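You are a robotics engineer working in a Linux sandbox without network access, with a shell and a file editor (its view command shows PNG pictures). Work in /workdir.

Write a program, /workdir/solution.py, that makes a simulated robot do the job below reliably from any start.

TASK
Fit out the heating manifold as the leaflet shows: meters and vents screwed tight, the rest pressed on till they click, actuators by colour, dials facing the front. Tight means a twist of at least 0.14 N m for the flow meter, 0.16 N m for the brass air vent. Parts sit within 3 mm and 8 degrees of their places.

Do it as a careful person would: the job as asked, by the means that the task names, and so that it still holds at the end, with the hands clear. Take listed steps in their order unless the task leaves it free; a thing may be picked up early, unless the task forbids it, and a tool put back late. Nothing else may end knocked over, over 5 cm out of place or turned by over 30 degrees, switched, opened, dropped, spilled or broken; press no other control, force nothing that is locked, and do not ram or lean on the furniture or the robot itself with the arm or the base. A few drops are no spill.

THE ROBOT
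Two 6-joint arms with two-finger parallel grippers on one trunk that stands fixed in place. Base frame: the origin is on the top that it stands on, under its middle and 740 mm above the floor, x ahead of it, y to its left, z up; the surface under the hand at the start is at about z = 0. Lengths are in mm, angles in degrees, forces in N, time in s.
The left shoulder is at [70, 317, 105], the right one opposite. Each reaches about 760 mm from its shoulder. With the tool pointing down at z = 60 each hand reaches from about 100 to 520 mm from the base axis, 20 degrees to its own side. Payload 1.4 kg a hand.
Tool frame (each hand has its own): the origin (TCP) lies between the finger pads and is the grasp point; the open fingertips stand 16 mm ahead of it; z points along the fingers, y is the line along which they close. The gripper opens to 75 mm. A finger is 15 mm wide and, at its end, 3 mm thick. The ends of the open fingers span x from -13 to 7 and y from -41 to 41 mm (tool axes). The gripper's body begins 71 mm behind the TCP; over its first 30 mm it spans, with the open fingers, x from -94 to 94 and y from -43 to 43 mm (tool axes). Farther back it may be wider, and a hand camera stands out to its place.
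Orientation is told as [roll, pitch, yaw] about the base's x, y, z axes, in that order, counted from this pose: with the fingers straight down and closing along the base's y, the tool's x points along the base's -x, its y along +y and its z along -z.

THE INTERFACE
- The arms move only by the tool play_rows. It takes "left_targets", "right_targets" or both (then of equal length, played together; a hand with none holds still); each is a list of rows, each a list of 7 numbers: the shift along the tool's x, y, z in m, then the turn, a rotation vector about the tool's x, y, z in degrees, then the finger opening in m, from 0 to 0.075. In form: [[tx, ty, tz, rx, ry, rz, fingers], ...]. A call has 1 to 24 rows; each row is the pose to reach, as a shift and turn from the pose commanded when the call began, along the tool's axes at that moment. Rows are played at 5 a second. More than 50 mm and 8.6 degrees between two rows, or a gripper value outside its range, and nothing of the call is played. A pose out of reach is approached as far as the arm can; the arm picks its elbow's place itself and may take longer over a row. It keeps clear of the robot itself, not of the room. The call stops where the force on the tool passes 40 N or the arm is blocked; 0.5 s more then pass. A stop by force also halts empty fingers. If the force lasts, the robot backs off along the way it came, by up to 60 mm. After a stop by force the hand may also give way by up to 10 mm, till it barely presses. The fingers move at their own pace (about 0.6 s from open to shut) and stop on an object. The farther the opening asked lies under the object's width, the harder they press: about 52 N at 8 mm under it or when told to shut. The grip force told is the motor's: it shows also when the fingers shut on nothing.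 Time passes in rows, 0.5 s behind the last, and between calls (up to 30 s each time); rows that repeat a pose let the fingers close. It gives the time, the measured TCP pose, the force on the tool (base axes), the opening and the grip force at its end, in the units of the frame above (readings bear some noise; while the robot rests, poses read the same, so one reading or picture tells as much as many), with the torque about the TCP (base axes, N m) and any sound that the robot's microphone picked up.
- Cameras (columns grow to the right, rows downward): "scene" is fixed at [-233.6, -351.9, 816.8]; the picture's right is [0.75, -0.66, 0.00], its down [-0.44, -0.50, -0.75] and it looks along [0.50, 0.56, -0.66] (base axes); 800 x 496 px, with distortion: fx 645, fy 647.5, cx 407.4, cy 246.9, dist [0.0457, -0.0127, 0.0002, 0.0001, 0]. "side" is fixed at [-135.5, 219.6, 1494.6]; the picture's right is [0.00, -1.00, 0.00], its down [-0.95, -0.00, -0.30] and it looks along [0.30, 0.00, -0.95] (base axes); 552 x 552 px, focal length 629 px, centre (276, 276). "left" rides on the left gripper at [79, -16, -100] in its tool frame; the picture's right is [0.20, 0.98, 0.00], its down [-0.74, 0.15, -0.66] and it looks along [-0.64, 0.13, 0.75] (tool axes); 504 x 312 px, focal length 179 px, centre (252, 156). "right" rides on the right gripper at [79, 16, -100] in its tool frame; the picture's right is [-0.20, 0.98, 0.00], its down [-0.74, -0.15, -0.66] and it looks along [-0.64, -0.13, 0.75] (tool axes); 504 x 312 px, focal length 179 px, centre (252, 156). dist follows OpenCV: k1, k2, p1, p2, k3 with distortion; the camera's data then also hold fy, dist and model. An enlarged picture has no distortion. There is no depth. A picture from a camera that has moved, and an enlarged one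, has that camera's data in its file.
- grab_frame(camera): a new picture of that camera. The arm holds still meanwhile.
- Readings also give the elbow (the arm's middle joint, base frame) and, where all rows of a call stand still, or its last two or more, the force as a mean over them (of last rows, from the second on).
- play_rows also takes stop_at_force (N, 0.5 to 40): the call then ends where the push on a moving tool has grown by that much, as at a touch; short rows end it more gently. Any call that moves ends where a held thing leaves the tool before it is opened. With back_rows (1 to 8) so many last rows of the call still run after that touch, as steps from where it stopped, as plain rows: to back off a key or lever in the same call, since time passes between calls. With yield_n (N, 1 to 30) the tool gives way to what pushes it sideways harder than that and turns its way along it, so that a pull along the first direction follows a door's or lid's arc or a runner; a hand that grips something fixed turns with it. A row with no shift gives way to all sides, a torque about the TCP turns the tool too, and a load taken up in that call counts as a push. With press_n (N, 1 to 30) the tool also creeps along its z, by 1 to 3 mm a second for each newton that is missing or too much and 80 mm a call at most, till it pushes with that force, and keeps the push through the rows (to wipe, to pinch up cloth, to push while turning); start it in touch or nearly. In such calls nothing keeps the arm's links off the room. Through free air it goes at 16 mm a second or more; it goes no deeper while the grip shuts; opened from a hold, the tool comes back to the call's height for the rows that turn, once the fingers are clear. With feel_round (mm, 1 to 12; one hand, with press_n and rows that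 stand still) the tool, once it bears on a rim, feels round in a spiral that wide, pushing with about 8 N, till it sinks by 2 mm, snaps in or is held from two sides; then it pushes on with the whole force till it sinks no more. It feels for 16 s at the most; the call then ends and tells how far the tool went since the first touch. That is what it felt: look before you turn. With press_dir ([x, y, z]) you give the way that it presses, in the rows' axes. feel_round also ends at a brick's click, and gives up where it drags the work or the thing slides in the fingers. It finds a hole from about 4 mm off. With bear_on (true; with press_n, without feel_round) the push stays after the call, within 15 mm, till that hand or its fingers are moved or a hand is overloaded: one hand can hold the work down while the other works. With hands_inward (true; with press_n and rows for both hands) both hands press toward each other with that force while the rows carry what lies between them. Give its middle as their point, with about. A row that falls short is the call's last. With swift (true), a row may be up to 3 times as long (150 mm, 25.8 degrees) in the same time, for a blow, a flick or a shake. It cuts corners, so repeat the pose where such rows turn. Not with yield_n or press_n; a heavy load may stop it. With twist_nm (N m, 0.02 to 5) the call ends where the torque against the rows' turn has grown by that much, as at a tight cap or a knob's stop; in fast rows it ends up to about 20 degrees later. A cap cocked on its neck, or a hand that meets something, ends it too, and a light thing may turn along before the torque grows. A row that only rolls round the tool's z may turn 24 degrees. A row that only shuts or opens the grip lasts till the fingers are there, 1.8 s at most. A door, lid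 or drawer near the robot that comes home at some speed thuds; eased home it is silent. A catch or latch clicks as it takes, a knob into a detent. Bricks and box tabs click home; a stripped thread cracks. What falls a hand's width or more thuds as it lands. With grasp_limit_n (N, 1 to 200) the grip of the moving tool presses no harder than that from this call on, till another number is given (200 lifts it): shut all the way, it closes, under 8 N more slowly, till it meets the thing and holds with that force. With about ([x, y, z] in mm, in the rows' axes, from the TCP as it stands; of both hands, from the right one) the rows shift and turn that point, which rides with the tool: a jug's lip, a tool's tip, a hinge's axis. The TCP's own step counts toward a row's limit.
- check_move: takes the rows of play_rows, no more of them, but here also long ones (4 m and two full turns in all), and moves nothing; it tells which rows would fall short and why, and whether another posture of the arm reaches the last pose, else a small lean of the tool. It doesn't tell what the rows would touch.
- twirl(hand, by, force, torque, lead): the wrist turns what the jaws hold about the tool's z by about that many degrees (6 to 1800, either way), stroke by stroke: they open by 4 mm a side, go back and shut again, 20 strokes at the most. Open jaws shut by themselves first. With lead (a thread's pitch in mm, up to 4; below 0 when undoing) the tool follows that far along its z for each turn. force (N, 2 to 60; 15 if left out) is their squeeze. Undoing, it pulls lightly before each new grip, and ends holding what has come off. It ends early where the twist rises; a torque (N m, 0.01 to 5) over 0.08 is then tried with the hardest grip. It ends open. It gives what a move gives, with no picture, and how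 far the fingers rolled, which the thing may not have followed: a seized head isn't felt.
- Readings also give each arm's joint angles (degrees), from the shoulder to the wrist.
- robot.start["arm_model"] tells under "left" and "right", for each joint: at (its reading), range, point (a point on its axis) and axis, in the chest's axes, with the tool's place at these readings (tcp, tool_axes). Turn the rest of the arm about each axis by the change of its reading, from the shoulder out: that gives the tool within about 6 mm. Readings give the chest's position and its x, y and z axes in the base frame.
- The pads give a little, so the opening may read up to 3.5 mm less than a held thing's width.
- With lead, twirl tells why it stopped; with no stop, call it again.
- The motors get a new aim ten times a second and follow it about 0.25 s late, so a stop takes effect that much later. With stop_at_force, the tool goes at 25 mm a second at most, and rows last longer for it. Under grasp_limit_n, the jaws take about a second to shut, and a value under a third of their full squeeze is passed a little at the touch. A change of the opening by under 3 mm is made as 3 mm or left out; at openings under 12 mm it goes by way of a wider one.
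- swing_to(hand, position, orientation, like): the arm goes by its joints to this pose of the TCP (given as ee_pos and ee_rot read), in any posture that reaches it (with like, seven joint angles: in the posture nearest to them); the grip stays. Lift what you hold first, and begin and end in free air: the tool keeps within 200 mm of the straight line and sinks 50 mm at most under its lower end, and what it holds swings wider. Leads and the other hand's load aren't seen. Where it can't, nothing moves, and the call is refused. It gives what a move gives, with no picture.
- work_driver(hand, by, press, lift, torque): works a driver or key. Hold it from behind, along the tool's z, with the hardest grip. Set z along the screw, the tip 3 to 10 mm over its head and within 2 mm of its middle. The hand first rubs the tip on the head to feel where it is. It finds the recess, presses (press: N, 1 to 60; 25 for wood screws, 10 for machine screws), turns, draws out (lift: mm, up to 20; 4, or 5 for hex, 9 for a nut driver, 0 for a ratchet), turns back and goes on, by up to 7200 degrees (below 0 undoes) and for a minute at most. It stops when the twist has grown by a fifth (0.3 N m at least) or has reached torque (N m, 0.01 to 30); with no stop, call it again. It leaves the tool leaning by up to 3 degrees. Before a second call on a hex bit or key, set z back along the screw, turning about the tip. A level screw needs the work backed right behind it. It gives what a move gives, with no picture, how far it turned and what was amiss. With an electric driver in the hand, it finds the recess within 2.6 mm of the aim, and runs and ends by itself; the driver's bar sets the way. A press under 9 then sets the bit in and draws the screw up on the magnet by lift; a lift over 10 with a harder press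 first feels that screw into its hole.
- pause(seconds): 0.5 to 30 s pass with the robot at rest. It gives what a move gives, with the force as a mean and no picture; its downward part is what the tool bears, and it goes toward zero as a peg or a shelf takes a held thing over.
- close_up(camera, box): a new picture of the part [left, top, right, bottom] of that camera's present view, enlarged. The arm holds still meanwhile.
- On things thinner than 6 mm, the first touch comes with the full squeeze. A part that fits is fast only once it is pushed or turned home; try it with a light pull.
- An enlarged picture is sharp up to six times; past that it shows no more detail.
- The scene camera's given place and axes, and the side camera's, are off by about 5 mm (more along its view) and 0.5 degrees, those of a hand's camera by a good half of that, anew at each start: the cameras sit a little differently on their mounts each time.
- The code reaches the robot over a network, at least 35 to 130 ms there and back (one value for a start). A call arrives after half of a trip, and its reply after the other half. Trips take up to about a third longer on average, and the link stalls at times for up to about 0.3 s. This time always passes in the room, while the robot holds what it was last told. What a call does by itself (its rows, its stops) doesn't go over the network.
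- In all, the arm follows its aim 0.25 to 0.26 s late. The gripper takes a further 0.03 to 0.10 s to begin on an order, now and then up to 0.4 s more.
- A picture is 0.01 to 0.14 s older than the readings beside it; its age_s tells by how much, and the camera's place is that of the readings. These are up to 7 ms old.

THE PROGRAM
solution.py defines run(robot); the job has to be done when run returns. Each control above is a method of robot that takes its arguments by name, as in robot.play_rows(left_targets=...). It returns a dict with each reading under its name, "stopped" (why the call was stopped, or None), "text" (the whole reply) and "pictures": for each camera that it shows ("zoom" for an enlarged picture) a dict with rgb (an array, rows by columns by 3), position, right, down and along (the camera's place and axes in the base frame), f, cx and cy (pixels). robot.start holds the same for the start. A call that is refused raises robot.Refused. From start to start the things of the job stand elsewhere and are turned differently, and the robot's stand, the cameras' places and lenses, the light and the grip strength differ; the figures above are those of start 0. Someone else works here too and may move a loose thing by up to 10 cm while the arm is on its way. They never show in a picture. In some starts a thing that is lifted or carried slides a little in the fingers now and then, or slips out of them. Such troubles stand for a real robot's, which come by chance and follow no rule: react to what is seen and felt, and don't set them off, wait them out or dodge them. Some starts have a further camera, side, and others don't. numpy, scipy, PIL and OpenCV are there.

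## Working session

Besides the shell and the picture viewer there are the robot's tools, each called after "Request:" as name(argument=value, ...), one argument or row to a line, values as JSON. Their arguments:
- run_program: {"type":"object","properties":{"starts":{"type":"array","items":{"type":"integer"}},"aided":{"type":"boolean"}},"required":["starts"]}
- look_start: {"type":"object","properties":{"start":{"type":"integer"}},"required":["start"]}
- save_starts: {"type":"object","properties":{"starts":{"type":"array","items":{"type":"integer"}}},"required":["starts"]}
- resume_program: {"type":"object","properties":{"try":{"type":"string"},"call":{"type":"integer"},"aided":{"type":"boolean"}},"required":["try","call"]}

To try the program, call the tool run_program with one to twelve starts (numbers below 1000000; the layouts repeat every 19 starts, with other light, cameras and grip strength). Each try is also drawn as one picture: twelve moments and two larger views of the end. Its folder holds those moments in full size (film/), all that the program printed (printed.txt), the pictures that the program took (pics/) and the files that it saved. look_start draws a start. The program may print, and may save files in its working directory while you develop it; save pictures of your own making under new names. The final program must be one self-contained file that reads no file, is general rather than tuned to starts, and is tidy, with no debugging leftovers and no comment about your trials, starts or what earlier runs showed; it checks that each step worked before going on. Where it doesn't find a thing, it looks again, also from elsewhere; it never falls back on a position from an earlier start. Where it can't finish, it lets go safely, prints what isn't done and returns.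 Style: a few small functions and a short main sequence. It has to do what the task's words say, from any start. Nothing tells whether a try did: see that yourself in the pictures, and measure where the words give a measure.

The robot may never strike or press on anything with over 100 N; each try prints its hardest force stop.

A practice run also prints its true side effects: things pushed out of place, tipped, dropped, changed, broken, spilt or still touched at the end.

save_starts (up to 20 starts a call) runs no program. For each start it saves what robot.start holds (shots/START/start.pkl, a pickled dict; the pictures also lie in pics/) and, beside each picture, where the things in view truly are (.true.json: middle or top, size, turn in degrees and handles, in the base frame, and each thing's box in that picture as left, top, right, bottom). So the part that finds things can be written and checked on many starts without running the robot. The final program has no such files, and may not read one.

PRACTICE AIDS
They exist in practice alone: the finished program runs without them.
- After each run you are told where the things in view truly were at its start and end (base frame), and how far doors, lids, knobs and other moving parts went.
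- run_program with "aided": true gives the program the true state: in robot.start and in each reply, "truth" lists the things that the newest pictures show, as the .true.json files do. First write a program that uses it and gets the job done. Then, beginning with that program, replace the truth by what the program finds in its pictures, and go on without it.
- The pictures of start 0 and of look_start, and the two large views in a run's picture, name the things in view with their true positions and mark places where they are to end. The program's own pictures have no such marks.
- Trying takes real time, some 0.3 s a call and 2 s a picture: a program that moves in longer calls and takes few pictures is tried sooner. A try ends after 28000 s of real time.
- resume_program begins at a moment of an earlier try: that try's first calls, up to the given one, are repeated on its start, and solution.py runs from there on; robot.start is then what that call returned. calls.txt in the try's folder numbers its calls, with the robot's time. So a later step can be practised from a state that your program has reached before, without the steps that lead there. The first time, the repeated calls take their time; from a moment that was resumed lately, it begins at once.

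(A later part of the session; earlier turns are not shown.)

View /workdir/tmp/a.png

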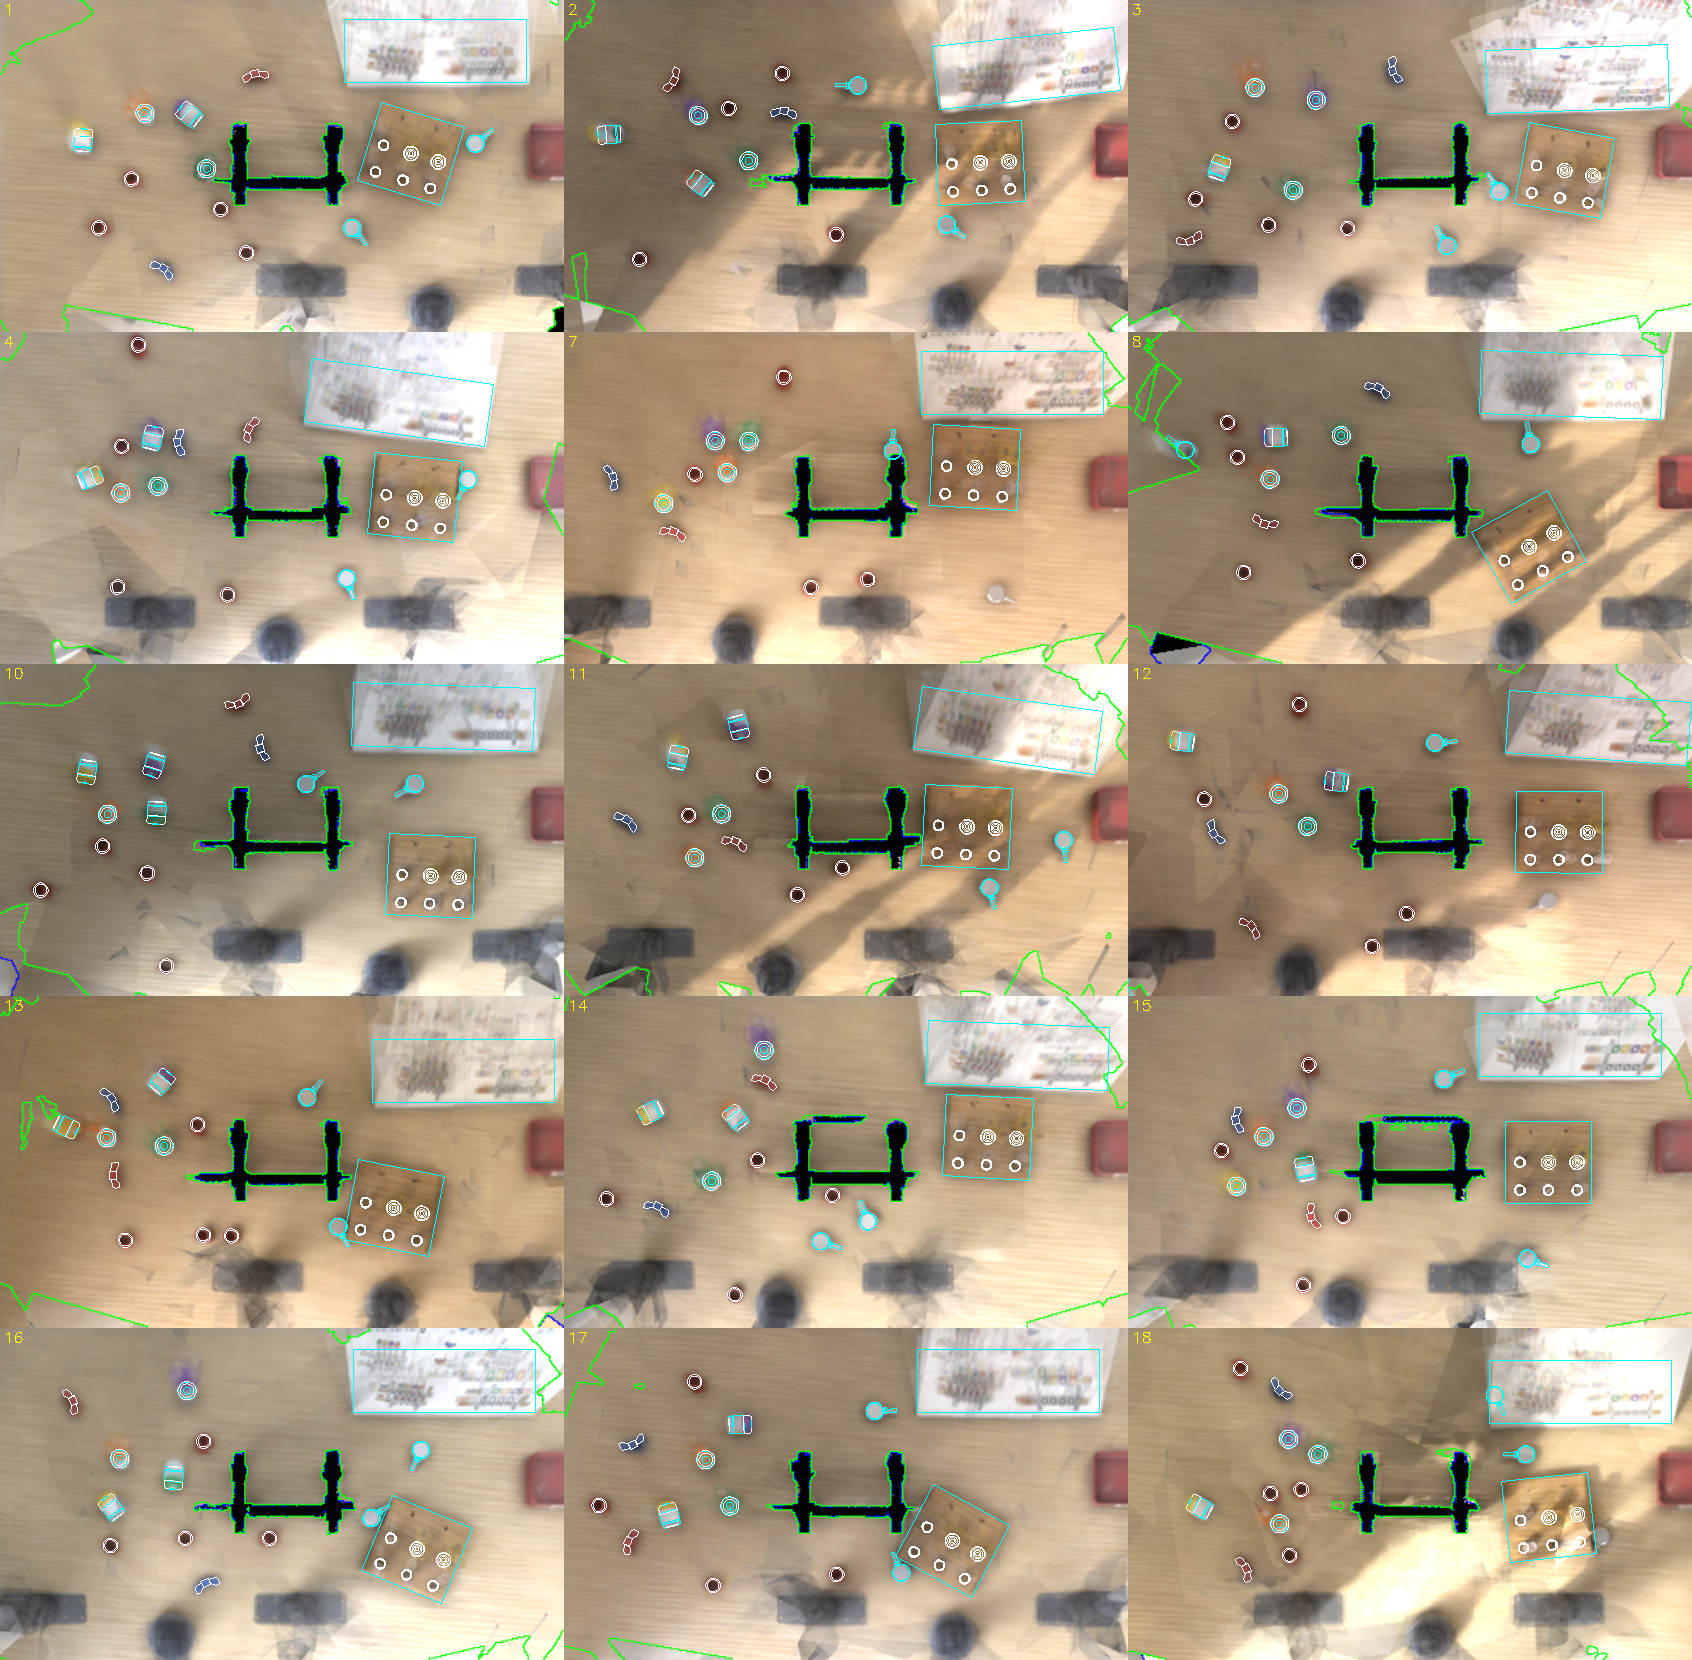

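```bash
cd /workdir && ls -la . src dev && wc -l src/*.py && cat src/a_geo.py src/b_shape.py
```

```text
.:
total 44
drwxr-xr-x 10 agent agent 4096 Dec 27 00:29 .
drwxr-xr-x 22 root  root  4096 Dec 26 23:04 ..
drwxr-xr-x  3 agent agent 4096 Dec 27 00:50 dev
drwxr-xr-x  3 agent agent 4096 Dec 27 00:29 old
drwxr-xr-x  2 agent agent 4096 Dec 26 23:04 pics
drwxr-xr-x 54 agent agent 4096 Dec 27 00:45 runs
drwxr-xr-x 21 agent agent 4096 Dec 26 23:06 shots
-rw-r--r--  1 agent agent   60 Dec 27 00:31 solution.py
drwxr-xr-x  3 agent agent 4096 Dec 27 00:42 src
drwxr-xr-x  3 agent agent 4096 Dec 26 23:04 start0
drwxr-xr-x  2 agent agent 4096 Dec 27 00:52 tmp

dev:
total 68
drwxr-xr-x  3 agent agent 4096 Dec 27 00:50 .
drwxr-xr-x 10 agent agent 4096 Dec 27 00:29 ..
drwxr-xr-x  2 agent agent 4096 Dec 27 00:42 __pycache__
-rw-r--r--  1 agent agent 2114 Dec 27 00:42 dbg.py
-rw-r--r--  1 agent agent 3486 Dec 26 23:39 fitmodel.py
-rw-r--r--  1 agent agent 1930 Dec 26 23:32 gen_poses.py
-rw-r--r--  1 agent agent 1964 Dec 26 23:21 kin.py
-rw-r--r--  1 agent agent 2482 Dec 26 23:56 mfit.py
-rw-r--r--  1 agent agent  633 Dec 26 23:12 mont.py
-rw-r--r--  1 agent agent 2904 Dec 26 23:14 mot.py
-rw-r--r--  1 agent agent 7502 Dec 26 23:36 shape.py
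-rw-r--r--  1 agent agent  747 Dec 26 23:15 show.py
-rw-r--r--  1 agent agent 1124 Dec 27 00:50 sv.py
-rw-r--r--  1 agent agent  324 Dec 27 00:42 x1.py
-rw-r--r--  1 agent agent 7511 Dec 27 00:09 xp.py

src:
total 72
drwxr-xr-x  3 agent agent  4096 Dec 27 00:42 .
drwxr-xr-x 10 agent agent  4096 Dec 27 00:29 ..
drwxr-xr-x  2 agent agent  4096 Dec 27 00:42 __pycache__
-rw-r--r--  1 agent agent  2093 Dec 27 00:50 a_geo.py
-rw-r--r--  1 agent agent  9639 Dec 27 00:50 b_shape.py
-rw-r--r--  1 agent agent 10138 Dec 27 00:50 c_sight.py
-rw-r--r--  1 agent agent  9426 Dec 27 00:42 d_arm.py
-rw-r--r--  1 agent agent  7826 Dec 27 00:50 e_bench.py
-rw-r--r--  1 agent agent 11821 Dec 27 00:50 f_find.py
   69 src/a_geo.py
  198 src/b_shape.py
  194 src/c_sight.py
  188 src/d_arm.py
  152 src/e_bench.py
  232 src/f_find.py
 1033 total
"""Fits out the heating manifold: flow meters, collars, vents, actuators, handles and dials.

Lengths are in mm and angles in degrees. A pose is a 4 x 4 matrix in the base frame. Every part has
its origin at its foot and its z along the way it is put on.
"""
from functools import cache, partial
from itertools import permutations, product

import cv2
import numpy as np
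from numpy.linalg import inv, norm
from scipy.optimize import least_squares
from scipy.spatial import ConvexHull
from scipy.spatial.transform import Rotation
from dbg import log, snap, keep, STATE  # DBG

# ---------------------------------------------------------------- geometry

UP = np.array([0, 0, 1.0])


def pose(turn=np.eye(3), at=(0, 0, 0)):
    T = np.zeros(np.broadcast_shapes(np.shape(turn)[:-2], np.shape(at)[:-1]) + (4, 4))
    T[..., :3, :3], T[..., :3, 3], T[..., 3, 3] = turn, at, 1
    return T


def shift(x=0.0, y=0.0, z=0.0):
    return pose(at=np.stack(np.broadcast_arrays(x, y, z), -1))


def rotation(axis, angle):
    T, i, j = np.tile(np.eye(4), np.shape(angle) + (1, 1)), (axis + 1) % 3, (axis + 2) % 3
    c, s = np.cos(np.radians(angle)), np.sin(np.radians(angle))
    T[..., i, i], T[..., i, j], T[..., j, i], T[..., j, j] = c, -s, s, c
    return T


rx, ry, rz = (partial(rotation, axis) for axis in range(3))


def from_twist(twist):
    return pose(Rotation.from_rotvec(twist[3:], degrees=True).as_matrix(), twist[:3])


def to_twist(T):
    return np.r_[T[:3, 3], Rotation.from_matrix(T[:3, :3]).as_rotvec(degrees=True)]


def apply(T, points):
    turned = np.asarray(points, float) @ np.swapaxes(T[..., :3, :3], -1, -2)
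    return turned + (T[..., None, :3, 3] if np.ndim(points) > 1 else T[..., :3, 3])


def unit(v):
    return v / np.maximum(norm(v, axis=-1, keepdims=True), 1e-9)


def heading(v):
    return np.degrees(np.arctan2(v[1], v[0]))


def angle_between(a, b):
    return np.degrees(np.arccos(np.clip(unit(a) @ unit(b), -1, 1)))


def grid(*axes):
    """Every combination of some values, as one array for each axis."""
    return np.array(list(product(*axes)), float).T
from a_geo import *
# ---------------------------------------------------------------- shapes

PAINTS = dict(
    brass=(148, 122, 52), steel=(135, 135, 135), mirror=(145, 145, 145), white=(165, 158, 152), glass=(185, 170, 180),
    shade=(85, 80, 75), dark=(60, 57, 55), black=(20, 18, 15), red=(115, 44, 38), hollow=(50, 23, 18), blue=(48, 64, 104),
    green=(62, 120, 75), yellow=(184, 150, 50), purple=(105, 74, 142), orange=(188, 102, 53), finger=(55, 55, 55),
    table=(135, 115, 88), wood=(112, 84, 55))
ZONES = ("green", "yellow", "purple", "orange")


class Body:
    """Some points, with the box and the ball round them."""

    def __init__(self, points):
        self.points = np.asarray(points, float)
        self.middle, self.half = (self.points.min(0) + self.points.max(0)) / 2, np.ptp(self.points, axis=0) / 2
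        self.radius = norm(self.points - self.middle, axis=1).max()


class Solid(Body):
    """The convex hull of some points, in one paint."""

    def __init__(self, paint, points):
        super().__init__(points)
        self.paint, hull = paint, ConvexHull(self.points)
        self.planes = hull.equations[np.unique(hull.equations.round(4), axis=0, return_index=True)[1]]
        face, side = np.nonzero(hull.neighbors > np.arange(len(hull.neighbors))[:, None])
        faces = hull.equations[face], hull.equations[hull.neighbors[face, side]]
        bent = (faces[0][:, :3] * faces[1][:, :3]).sum(1) < 0.99999
        self.edge_faces = [f[bent] for f in faces]
        self.edge_ends = [hull.simplices[face, (side + k) % 3][bent] for k in (1, 2)]


class Thing(Body):
    """Some solids at a pose."""

    def __init__(self, solids, T=None):
        super().__init__(np.vstack([s.points for s in solids]))
        self.solids, self.T = solids, T

    def centre(self):
        return apply(self.T, self.middle)

    def corners(self):
        return apply(self.T, self.points)


def clearance(things, balls, most=15.0):
    """How far each set of balls (x, y, z, radius) keeps from the things, up to `most`."""
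    centres, radii = balls[..., :3].astype(np.float32), balls[..., 3].astype(np.float32)
    low, high = (centres - radii[..., None]).min(1) - most, (centres + radii[..., None]).max(1) + most
    gaps = np.full(len(balls), float(most))
    for thing in things:
        corners, back = thing.corners(), inv(thing.T).astype(np.float32)
        near = np.nonzero(((high > corners.min(0)) & (low < corners.max(0))).all(1))[0]
        local = centres[near] @ back[:3, :3].T + back[:3, 3]
        owner, k = np.nonzero(within(thing, local, radii[near] + most))
        owner, local, radius = near[owner], local[owner, k], radii[near[owner], k]
        for solid in thing.solids if len(k) else ():
            k = within(solid, local, radius + most)
            np.minimum.at(gaps, owner[k], (local[k] @ solid.planes[:, :3].T + solid.planes[:, 3]).max(1) - radius[k])
    return gaps


def within(body, points, margin):
    """Which points lie near the box round a solid or a thing."""
    return np.logical_and.reduce([abs(points[..., k] - body.middle[k]) < margin + body.half[k] for k in range(3)])


def balls_at(T, balls):
    points = apply(T, balls[:, :3])
    return np.concatenate([points, np.broadcast_to(balls[:, 3:], points[..., :1].shape)], -1)


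def filling(solids):
    """Balls that fill some solids."""
    balls = []
    for solid in solids:
        radius = solid.half.min()
        if radius > 2:
            points = solid.points[::4 if len(solid.points) > 30 else 1]
            balls.append(np.insert(solid.middle + (points - solid.middle) * (1 - radius / solid.half), 3, radius, axis=1))
    return np.unique(np.vstack(balls).round(1), axis=0)


def block(x, y, z, T=np.eye(4)):
    return Thing([Solid("table", box(x, y, z))], T)


def box(x, y, z):
    return np.array(list(product(x, y, z)), float)


def lathe(profile, at=np.eye(4), sides=32):
    """The points of a profile of (radius, height) turned about z."""
    a = np.arange(sides) * 2 * np.pi / sides
    return apply(at, np.vstack([np.c_[r * np.cos(a), r * np.sin(a), np.full(sides, z)] for r, z in profile]))


def disc(radius, z, at=np.eye(4)):
    return lathe([(radius, z - 0.02), (radius, z + 0.02)], at)


BARS = (shift(), shift(89.7, 0, 40.2))
PORTS = (75, 25, -25, -75)
VENT_Y, DIAL_Y, VALVE_Y = -141, 136.8, 196.7


def bar_solids(rear):
    bar, along = BARS[rear], BARS[rear] @ shift(z=64.3) @ rx(-90) @ rz(30)
    solids = [Solid("steel", apply(bar, np.r_[box((-19.1, 19.1), (-157, 157), (48, 80.2)),
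                                              box((-16, 16), (-157, 157), (45, 83.2))]))]
    holes = [(VENT_Y, 11.7, 93.6, 7.6), (DIAL_Y, 7.4, 108.8, 3.4)]
    for y in PORTS:
        if rear:
            solids += [Solid("brass", lathe([(14.5, 88), (14.5, 100), (13.5, 101)], bar @ shift(y=y))),
                       Solid("brass", lathe([(18, 83), (18, 88.6)], bar @ shift(y=y), 6))]
        else:
            holes.append((y, 12.5, 93.5, 9.5))
    for y, radius, top, bore in holes:
        solids += [Solid("brass", lathe([(radius, 83), (radius, top - 0.6), (radius - 0.6, top)], bar @ shift(y=y))),
                   Solid("black", disc(bore, top, bar @ shift(y=y)))]
    for radius, start, end, sides in ((20.1, 159.7, 172.4, 6), (20.1, 221.3, 232.4, 6), (20.3, -172.5, -161, 6),
                                      (17.6, 183, 210.6, 32), (14.3, 172, 222, 32)):
        solids.append(Solid("brass", lathe([(radius, start), (radius, end)], along, sides)))
    for y in (-108, 108):
        solids += [Solid("steel", apply(bar, box((-16, 16), (y - 8, y + 8), (-bar[2, 3], 46)))),
                   Solid("steel", apply(bar, box((-45, 45), (y - 13, y + 13), (-bar[2, 3], 6 - bar[2, 3]))))]
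    solids.append(Solid("steel", apply(bar, box((-10, 10), (-85, 85), (19, 46)))))
    return solids + [Solid("brass", lathe([(7.6, 64), (7.6, 90.7)], bar @ shift(y=VALVE_Y))),
                     Solid("brass", box((-3.2, 3.2), (-3.2, 3.2), (90, 100.7)) + apply(bar, (0, VALVE_Y, 0))),
                     Solid("blue" if rear else "red", apply(bar, box((-19.15, -19), (109, 153), (57, 73.3))))]


def label_solids(colours):
    return [Solid(colour, apply(BARS[1], box((-19.15, -19), (y - 20.2, y + 20.2), (54.2, 76.1))))
            for y, colour in zip(PORTS, colours)]


def part_solids(kind, colour=None):
    if kind == "meter":
        shapes = [("brass", lathe([(9.3, 0), (9.3, 10)])), ("brass", lathe([(12.5, 10), (12.5, 11.5)])),
                  ("brass", lathe([(12, 11), (12, 20.8)])), ("dark", lathe([(11.1, 20.8), (11.1, 34.5)])),
                  ("glass", lathe([(9.7, 34.5), (9.7, 67.3), (7.7, 70)]))]
    elif kind == "vent":
        shapes = [("brass", lathe([(7.5, 0), (7.5, 9)])), ("brass", lathe([(10.7, 9), (10.7, 17)])),
                  ("brass", lathe([(11.3, 16.3), (15.3, 19.3), (15.3, 46)])),
                  ("brass", lathe([(17, 45.4), (17, 51), (15, 55.5)])),
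                  ("dark", lathe([(4.1, 55.5), (4.1, 64), (3.1, 65)]))]
    elif kind == "collar":
        shapes = [("red", lathe([(15.9, 0), (16.5, 0.6), (16.5, 21.4), (15.9, 22)])),
                  ("hollow", disc(13.3, 0)), ("hollow", disc(13.3, 22))]
    elif kind == "actuator":
        shapes = [("white", lathe([(19.3, 0), (19.6, 10)])), ("white", lathe([(20, 9), (21, 10), (21, 33.7)])),
                  (colour, lathe([(21, 33.7), (21, 46.3), (17.7, 51.5)])),
                  ("white", lathe([(8.1, 51.5), (8.1, 52)])), ("shade", disc(15.3, 0))]
    elif kind == "handle":
        wing = np.array([(x, y, z) for x, z in ((9, 4), (9, 15.1), (26.4, 7.3), (30, 13), (28.5, 23), (20, 23))
                         for y in (-3.4, 3.4)])
        shapes = [(colour, box((-9, 9), (-9, 9), (0, 16))), (colour, wing), (colour, wing * (-1, 1, 1))]
    else:
        back = shift(z=51) @ ry(90)
        shapes = [("mirror", points) for points in (
            lathe([(20, -7.3), (20, 4.5)], back), disc(20, 4.5, back), disc(18, 7, back),
            lathe([(2.9, 0), (3.9, 1.5), (3.9, 24.3)]), lathe([(7.2, 24.3), (7.2, 29)]), lathe([(3.5, 29), (3.5, 32)]))]
    return [Solid(*shape) for shape in shapes]


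LEAFLET = [Solid("white", apply(ry(29), box((0, 1), (-210, 210), (0, 297))))]
RACK = [Solid("wood", box((-94, 94), (-100, 100), (0, 28)))]
RACK_HOLES = dict(meter=[(-64, 66), (-64, 0), (-64, -66), (0, 66)], vent=[(0, 0), (0, -66)])


def gripper_solids(opening):
    solids = [Solid("finger", box((-96, 4), (-48, 48), (-80, -50)))]
    for side in (-1, 1):
        blade = [(x, side * (opening / 2 + t), z) for x, z, thick in
                 ((7, 16, 3), (-8, 16, 3), (8, -48, 27), (-50, -30, 20), (-50, -48, 27)) for t in (0, thick)]
        solids += [Solid("finger", blade),
                   Solid("finger", box((-96, 8), (side * opening / 2, side * (opening / 2 + 27)), (-60, -36)))]
    return solids


FINGER = ((14.5, -5, 3), (10, -9, 5), (5, -13, 7), (0, -17, 9), (-6, -23, 11), (-13, -32, 14), (-22, -46, 18),
          (-33, -72, 22), (-44, -92, 27), (-58, -92, 27))
HAND = np.array([(x, y, -76, 16) for x in (-84, -58, -32, -7) for y in (-36, -12, 12, 36)]
                + [(-44, 0, z, 33) for z in (-95, -120, -145, -170)] + [(x, 0, -100, 14) for x in (0, 18, 36, 54)], float)


def finger_balls(opening):
    """Balls that fill the fingers; FINGER lists height, rear edge and thickness."""
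    balls = []
    for (z, rear, thick), side in product(FINGER, (-1, 1)):
        r = thick / 2
        for x in np.linspace(7 - r, min(rear + r, 7 - r), int((7 - rear) / (r + 1)) + 1):
            balls.append((x, side * (opening / 2 + r), z, r))
    return np.array(balls)
```

```bash
cd /workdir && cat src/c_sight.py src/d_arm.py
```

```text
from b_shape import *
# ---------------------------------------------------------------- fitting shapes to pictures


class View:
    """A picture with its camera's pose."""

    def __init__(self, picture, T):
        self.rgb, self.T, self.f = picture["rgb"], T, picture["f"]
        self.centre, self.gripper = np.array([picture["cx"], picture["cy"]]), []
        if picture.get("dist") is not None:
            lens, plain = (np.array([[self.f, 0, picture["cx"]], [0, fy, picture["cy"]], [0, 0, 1]])
                           for fy in (picture.get("fy", self.f), self.f))
            self.rgb = cv2.undistort(self.rgb, lens, np.array(picture["dist"], float), None, plain)
        self.size = np.array(self.rgb.shape[1::-1])
        self.smooth, self.toned = cv2.GaussianBlur(self.rgb.astype(np.float32), (0, 0), 0.8), {}

    def tones(self, blur):
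        if blur not in self.toned:
            self.toned[blur] = tone(cv2.GaussianBlur(self.smooth, (0, 0), blur / 1.5))
        return self.toned[blur]

    def pixels(self, in_camera):
        return in_camera[..., :2] / np.maximum(in_camera[..., 2:], 1e-3) * self.f + self.centre

    def project(self, points):
        return self.pixels(apply(inv(self.T), points))

    def shows(self, pixels, border=3):
        return ((pixels > border) & (pixels < self.size - border)).all(-1)

    def unhidden(self, things):
        """A picture that is 1 but for 0 where the things or the gripper are."""
        mask = np.ones(self.rgb.shape[:2], np.float32)
        for thing in (*things, *self.gripper):
            for points in (apply(inv(self.T) @ thing.T, solid.points) for solid in thing.solids):
                points[:, 2] = np.maximum(points[:, 2], 5)
                cv2.fillConvexPoly(mask, cv2.convexHull(self.pixels(points).astype(np.int32)), 0)
        return cv2.erode(mask, np.ones((5, 5)))

    def worth(self, points, things):
        """How well a sheet of points is seen: 1 from straight above at 250 mm."""
        in_camera = apply(inv(self.T), points)
        pixels, distance = self.pixels(in_camera), norm(in_camera, axis=-1)
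        seen = sample(self.unhidden(things), pixels) * self.shows(pixels) * (in_camera[..., 2] > 20)
        return seen * steepness(self.T[2, 3] - points[..., 2], distance)


def steepness(height, distance):
    return np.minimum(250 / distance, 1.2) ** 2 * (np.maximum(height, 0) / distance) ** 3


def camera_pose(picture):
    return pose(np.array([picture["right"], picture["down"], picture["along"]]).T, picture["position"])


def sample(image, pixels):
    pixels = (pixels - 0.5).astype(np.float32)
    return cv2.remap(image, pixels[..., 0], pixels[..., 1], cv2.INTER_LINEAR, borderMode=cv2.BORDER_REPLICATE)


def tone(rgb):
    """Log colour in which brightness counts less than hue."""
    log = np.log(np.asarray(rgb, np.float32) + 6)
    return log - 0.65 * log.mean(-1, keepdims=True)


TONES = {paint: tone(rgb) for paint, rgb in PAINTS.items()}


def passes(body, eye, rays):
    gap = body.middle - eye
    along = rays @ gap
    return np.nonzero((gap @ gap - along ** 2 < body.radius ** 2) & (along > -body.radius))[0]


def cast(things, eye, points):
    """The first solid on each ray from the eye through the points (or None), and its distance."""
    first, depth = np.full(len(points), None), np.full(len(points), np.inf)
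    directions = unit(points - eye)
    for thing in things:
        start, rays = apply(inv(thing.T), eye), directions @ thing.T[:3, :3]
        near = passes(thing, start, rays)
        for solid in thing.solids if len(near) else ():
            k = near[passes(solid, start, rays[near])]
            if len(k):
                rate = rays[k] @ solid.planes[:, :3].T + 1e-12
                reach = -(solid.planes[:, :3] @ start + solid.planes[:, 3]) / rate
                enter = np.where(rate < 0, reach, 0).max(1)
                hit = (enter < np.where(rate >= 0, reach, np.inf).min(1)) & (enter < depth[k])
                first[k[hit]], depth[k[hit]] = solid, enter[hit]
    return first, depth


def silhouette(solid, eye, step):
    """Points along a solid's outline, and their outward normals."""
    front, back = (faces @ np.r_[eye, 1] > 0 for faces in solid.edge_faces)
    a, b = (solid.points[ends[front != back]] for ends in solid.edge_ends)
    lengths = norm(np.cross(b - a, unit(a - eye)), axis=1)
    marks = np.arange(step / 2, lengths.sum(), step)
    k = np.searchsorted(np.cumsum(lengths), marks)
    points = b[k] + (a - b)[k] * ((np.cumsum(lengths)[k] - marks) / lengths[k])[:, None]
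    normals = unit(np.cross((b - a)[k], points - eye))
    return points, normals * np.sign(((points - solid.middle) * normals).sum(1))[:, None]


def outline(thing, eye, step, others=()):
    """A thing's visible edges, in its own frame: points, normals and the change of tone across them."""
    solids = [s for s in thing.solids if s.paint != "steel"]
    pieces = [silhouette(s, apply(inv(thing.T), eye), step) for s in solids]
    points, normals = (np.vstack(column) for column in zip(*pieces))
    owner = np.repeat(solids, [len(p) for p, _ in pieces])
    scene = [thing, *others]
    inner, _ = cast(scene, eye, apply(thing.T, points - 0.15 * normals))
    outer, depth = cast(scene, eye, apply(thing.T, points + 0.7 * normals))
    _, cover = cast(others, eye, apply(thing.T, points + 2 * normals))
    contrast = np.array([TONES[a.paint] - TONES[b.paint if b else "table"] for a, b in zip(owner, outer)])
    mirrors = np.array([solid.paint == "mirror" for solid in owner])
    keep = (inner == owner) & (contrast.any(1) | mirrors) & (cover > norm(apply(thing.T, points) - eye, axis=1) + 3)
    return points[keep], normals[keep], (unit(contrast) * np.where(mirrors, 0.4, 1)[:, None])[keep]


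def along_contrast(change, contrast):
    """How much of a change of tone is the expected one; as far as that is unsure, any change counts."""
    return (change * contrast).sum(-1) + (1 - norm(contrast, axis=-1)) * norm(change, axis=-1)


def edge_offsets(view, pixels, across, contrast, reach):
    """How far along `across` the picture's edge lies from each pixel, and how strong it is."""
    steps = np.arange(-reach - 1.5, reach + 1.6, 0.5)
    line = pixels[:, None] + across[:, None] * steps[:, None]
    profile = sum(sample(view.smooth, line + across[:, None, ::-1] * (k, -k)) for k in (-1.5, 0, 1.5)) / 3
    a, b, steps = profile[:, :-4], profile[:, 4:], steps[2:-2]
    change = (a - b) / ((a + b) / 2 + 12 + 0.15 * (a + b).mean(-1, keepdims=True))
    strength = along_contrast(change - 0.65 * change.mean(-1, keepdims=True), contrast[:, None])
    peak = (strength * np.exp(-0.5 * (steps / reach) ** 2))[:, 1:-1].argmax(1) + 1
    before, best, after = (strength[np.arange(len(peak)), peak + k] for k in (-1, 0, 1))
    fine = 0.5 * (before - after) / np.minimum(before - 2 * best + after, -1e-6)
    return steps[peak] + 0.5 * np.clip(fine, -1, 1), np.maximum(best, 0)


def rate_poses(view, thing, poses, blur, others=(), step=4):
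    """How well each of some poses near the thing's own puts its outline on the picture's edges."""
    points, normals, contrast = outline(thing, view.T[:3, 3], step, others)
    if len(points) < 5:
        return np.zeros(len(poses))
    spread = normals * blur / view.f * norm(apply(thing.T, points) - view.T[:3, 3], axis=1, keepdims=True)
    image, scores = view.tones(blur), []
    for batch in np.array_split(inv(view.T) @ poses, len(poses) // 300 + 1):
        inner, outer = (view.pixels((points + k * spread) @ batch[:, :3, :3].transpose(0, 2, 1) + batch[:, None, :3, 3])
                        for k in (-1, 1))
        change = along_contrast(sample(image, inner) - sample(image, outer), contrast)
        scores.append((np.tanh(change / 0.3) * view.shows(inner)).mean(1))
    return np.concatenate(scores)


def edge_terms(view, T, edges, reach):
    """For the edge points in a view: slope by the pose, offset, trust and tolerance (pixels)."""
    to_camera = inv(view.T) @ T
    seen = view.shows(view.pixels(apply(to_camera, edges[0])))
    if seen.sum() < 5:
        return np.zeros((0, 9))
    points, normals, contrast = (column[seen] for column in edges)
    pixels = view.pixels(apply(to_camera, points))
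    across = (view.pixels(apply(to_camera, points + 0.1 * normals)) - pixels) / 0.1
    gain = norm(across, axis=1, keepdims=True)
    reach = max(1.5, reach * np.median(gain))
    offset, strength = edge_offsets(view, pixels, across / gain, contrast, reach)
    slope = np.c_[normals, np.radians(np.cross(points, normals))] * gain
    return np.c_[slope, offset, np.clip(strength / 0.08, 0, 1), np.full(len(offset), max(0.7, reach / 4))]


def refine(views, thing, reaches, spread, others=(), axes=np.eye(4), step=2):
    """Moves a thing's outline onto the edges in the views, seeking ever less far (reaches, mm).

    spread is how far the thing may be off along and about the axes. Gives its pose and the share of
    its outline that lies on an edge.
    """
    turn = axes[:3, :3].T @ thing.T[:3, :3]
    loose = np.block([[turn, np.radians(turn @ np.cross(np.eye(3), thing.middle).T)], [0 * turn, turn]])
    fitted, prior = Thing(thing.solids, thing.T), loose.T @ np.diag(1.0 / np.square(spread)) @ loose
    for reach in reaches:
        eyes = {tuple(view.T[:3, 3]) for view in views}
        edges = {eye: outline(fitted, np.array(eye), step, others) for eye in eyes}
        terms = np.vstack([edge_terms(view, fitted.T, edges[tuple(view.T[:3, 3])], reach) for view in views])
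        if len(terms) < 12:
            return thing.T, 0.0
        slope, (offset, trust, tolerance) = terms[:, :6], terms[:, 6:].T
        back, move = to_twist(inv(fitted.T) @ thing.T), np.zeros(6)
        for power in (0.3, 1, 1, 1, 1, 1):
            weight = 0.1 * trust / tolerance ** 2 / (1 + ((offset - slope @ move) / tolerance) ** 2) ** power
            move = np.linalg.solve(slope.T @ (slope * weight[:, None]) + prior, slope.T @ (weight * offset) + prior @ back)
        fitted.T = fitted.T @ from_twist(move)
    return fitted.T, np.mean((abs(offset - slope @ move) < 1.5) & (trust > 0.6))
from c_sight import *
# ---------------------------------------------------------------- the arms

DOWN = pose(np.diag([-1.0, 1, -1]))
LOWEST, HIGHEST = np.array([[-148, -88, 2, -88, 2, -118], [173, 118, 175, 88, 178, 118]])
STIFFNESS = np.array([80, 80, 80, 10, 10, 10]) * 1000.0
ERROR_SPREAD = np.array([15, 15, 15, 2, 2, 0.01] + [3] * 6 + [2, 2, 2, 0.3, 0.3, 0.3])
PARKED = np.array([0, -30, 85, 80, 90, 0.0])
WRIST = np.array([(0, 0, 0, 48), (55, 0, -74, 38)], float)
FOREARM = np.array([(x, 0, 55, 42) for x in (0, 50, 100, 150, 200)], float)
STAND = [Thing([Solid("dark", lathe([(57, 0), (57, 57)], sides=12))], np.eye(4)),
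         Thing([Solid("dark", np.r_[lathe([(47, 0)], sides=12), lathe([(47, 700)], shift(-235), 12)])], np.eye(4))] + [
    Thing([Solid("dark", box((-48, 48), (-116, 116), (0, 55))), Solid("dark", lathe([(50, 0), (50, 140)], sides=12))],
          shift(60, y)) for y in (-300, 300)]


class Setback(Exception):
    """A step did not work out and has to be tried anew."""


def links(side, q):
    """The frames of an arm's links and its tool, seen from its foot; side is 1 right and -1 left."""
    q = np.moveaxis(q, -1, 0)
    frames = [shift(z=105) @ rz(side * q[0])]
    for joint in (shift(20) @ ry(q[1]), shift(z=264) @ ry(q[2] - 90), shift(245, 0, 60) @ ry(q[3] - 90),
                  shift(z=-74) @ rx(side * (90 - q[4])), rz(-side * q[5]), shift(-44, 0, -166.3) @ DOWN):
        frames.append(frames[-1] @ joint)
    return frames


def solve_joints(side, T):
    """The joint angles that put the tool at T, seen from the arm's foot; NaN where it is too far."""
    x, y, z = np.moveaxis(apply(T, (-44, 0, -166.3)), -1, 0)
    azimuth = np.arctan2(y, x)
    M = rz(-np.degrees(azimuth)) @ T @ DOWN
    pitch, roll, yaw = (np.arctan2(M[..., 0, 2], M[..., 2, 2]), np.arcsin(np.clip(M[..., 1, 2], -1, 1)),
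                        np.arctan2(M[..., 1, 0], M[..., 1, 1]))
    out, up = np.hypot(x, y) - 20 + 74 * np.sin(pitch), z - 105 + 74 * np.cos(pitch)
    bend = (out ** 2 + up ** 2 - 264 ** 2 - 252.24 ** 2) / (2 * 264 * 252.24)
    bend = np.arccos(np.where(abs(bend) < 1, bend, np.nan))
    shoulder = np.arctan2(out, up) - np.arctan2(252.24 * np.sin(bend), 264 + 252.24 * np.cos(bend))
    elbow = bend + np.radians(13.76)
    wrist = (pitch - shoulder - elbow) % (2 * np.pi) - np.pi
    return np.degrees(np.stack([side * azimuth, shoulder, elbow, wrist, np.pi / 2 + side * roll, -side * yaw], -1))


def reserve(q):
    """How far a posture keeps from the joints' limits, the stretched elbow and the aligned wrist."""
    return np.nan_to_num(np.minimum(q - LOWEST - (0, 0, 22, 0, 8, 0), HIGHEST - q - (0, 0, 0, 0, 8, 0)).min(-1), nan=-99)


def between(A, B, mm=30, degrees=7):
    """Evenly spaced poses after A up to B."""
    twist = to_twist(inv(A) @ B)
    count = int(np.ceil(max(norm(twist[:3]) / mm, norm(twist[3:]) / degrees, 1)))
    return np.array([A @ from_twist(twist * k / count) for k in range(1, count + 1)])


class Arm:
    """One arm, whose poses are true ones.

    `error` holds how its foot, joints and camera differ from the readings, `local` what a close look
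    has added to that, and `lead` how far its joints have to be aimed past their goal.
    """

    def __init__(self, robot, name):
        self.robot, self.name, self.side = robot, name, 1 if name == "right" else -1
        self.foot = shift(60, -300 * self.side)
        self.error, self.local, self.lead = np.zeros(18), np.eye(4), np.zeros(6)
        self.opening, self.held, self.hold = 75.0, None, None
        self.take(robot.start)
        self.aim = self.q.copy()
        self.lens = robot.start["pictures"][name]
        self.mount = inv(self.as_read(self.q)) @ camera_pose(self.lens)

    def take(self, reply):
        turn = Rotation.from_euler("xyz", reply[self.name + "_ee_rot"], degrees=True).as_matrix()
        self.q = solve_joints(self.side, inv(self.foot) @ pose(turn, reply[self.name + "_ee_pos"]) @ DOWN)
        self.reply, self.width = reply, reply[self.name + "_width"]
        if self.held:
            self.held.T = self.tool() @ self.hold

    def heard(self, sound):
        return any(sound in line for line in self.reply["text"].splitlines() if "heard" in line)

    def as_read(self, q):
        return self.foot @ links(self.side, q)[-1]

    def base(self):
        return self.local @ self.foot @ from_twist(self.error[:6])

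    def tool(self, q=None):
        return self.base() @ links(self.side, (self.q if q is None else q) + self.error[6:12])[-1]

    def camera(self, q=None):
        return self.tool(q) @ self.mount @ from_twist(self.error[12:])

    def joints(self, T):
        """The joint readings at a true tool pose."""
        return solve_joints(self.side, inv(self.base()) @ T) - self.error[6:12]

    def hand(self, opening):
        return np.r_[finger_balls(opening), HAND, [(*self.mount[:3, 3], 19)]]

    def balls(self, q, opening, load=np.zeros((0, 4))):
        """Balls that fill the forearm, the wrist, the hand and its load in some postures."""
        frames = [self.base() @ F for F in links(self.side, q + self.error[6:12])]
        return np.concatenate([balls_at(frames[2], FOREARM), balls_at(frames[3], WRIST),
                               balls_at(frames[6], np.r_[self.hand(opening), load])], -2)

    def self_gaps(self, q, opening):
        """How far the hand keeps from the stand and the upper arm, by the readings, in some postures."""
        frames = [self.foot @ F for F in links(self.side, q)]
        hand = self.hand(opening)
        x, y, z = np.moveaxis(apply(inv(frames[1]) @ frames[6], hand[:, :3]), -1, 0)
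        from_arm = np.sqrt(x ** 2 + y ** 2 + (z - np.clip(z, 0, 264)) ** 2) - hand[:, 3] - 43
        return np.minimum(from_arm.min(1), clearance(STAND, balls_at(frames[6], hand), 25))

    def hull(self):
        """The room that the arm takes."""
        balls = np.r_[self.balls(self.q, 75), [(*apply(self.foot, (0, 0, 105)), 50)]]
        corners = balls[:, None, :3] + balls[:, None, 3:] * box((-1, 1), (-1, 1), (-1, 1))
        return Thing([Solid("dark", corners.reshape(-1, 3))], np.eye(4))

    def gripper(self):
        return Thing(gripper_solids(self.width), self.tool())

    def spaced(self, postures, mm=40, degrees=7.5):
        """These postures, the first one left out, with others between them where they lie far apart."""
        steps = []
        for a, b in zip(postures, postures[1:]):
            poses = self.as_read(np.linspace(a, b, 9))
            moves = np.array([to_twist(T) for T in inv(poses[:-1]) @ poses[1:]])
            count = 8 * max(norm(moves[:, :3], axis=1).max() / mm, norm(moves[:, 3:], axis=1).max() / degrees)
            steps += list(np.linspace(a, b, int(count) + 2)[1:])
        return np.array(steps)

    def play(self, postures, opening=None, **options):
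        """Goes through postures with the joints moving evenly; tells whether a stop that was asked for came."""
        if not np.isfinite(postures).all():
            raise Setback("a pose is out of reach")
        self.opening = self.opening if opening is None else opening
        steps = self.spaced([self.aim, *np.clip(postures, LOWEST + 0.5, HIGHEST - 0.5)])
        for batch in np.split(steps, range(24, len(steps), 24)):
            twists = [to_twist(T) for T in inv(self.as_read(self.aim)) @ self.as_read(batch)]
            rows = [[*twist[:3] / 1000, *twist[3:], self.opening / 1000] for twist in twists]
            self.take(self.robot.play_rows(**{self.name + "_targets": rows}, **options))
            self.aim, reply = batch[-1], self.reply
            if reply["stopped"] or "out of reach" in reply["text"]:
                self.rest()
                if "torque grew" in str(reply["stopped"]):
                    return True
                raise Setback(reply["stopped"] or "a pose is out of reach")
        return False

    def rest(self):
        """Makes the commanded pose the one that the arm stands at."""
        self.take(self.robot.swing_to(hand=self.name, position=self.reply[self.name + "_ee_pos"],
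                                      orientation=self.reply[self.name + "_ee_rot"]))
        self.aim, self.lead = self.q.copy(), np.zeros(6)

    def line(self, T, mm=15, **options):
        """Moves the tool straight to T."""
        return self.play(self.joints(between(self.tool(self.aim - self.lead), T, mm)) + self.lead, **options)

    def grip(self, opening, force=200):
        self.play([self.aim], opening, grasp_limit_n=force)

    def view(self, picture):
        view = View(picture, self.camera())
        view.gripper = [self.gripper()]
        return view

    def look(self):
        return self.view(self.robot.grab_frame(camera=self.name)["pictures"][self.name])

    def zoom(self, points, margin=10):
        """An enlarged view of those of the points that are in sight."""
        whole = self.view(self.lens)
        pixels = whole.project(points)
        pixels = pixels[whole.shows(pixels)]
        if not len(pixels):
            return self.look()
        low, high = pixels.min(0) - margin, pixels.max(0) + margin
        size = whole.size * np.clip(((high - low) / whole.size).max(), 1 / 6, 1)
        corner = np.clip((low + high - size) / 2, 0, whole.size - size)
        box = [int(v) for v in (*corner, *(corner + size))]
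        return self.view(self.robot.close_up(camera=self.name, box=box)["pictures"]["zoom"])
```

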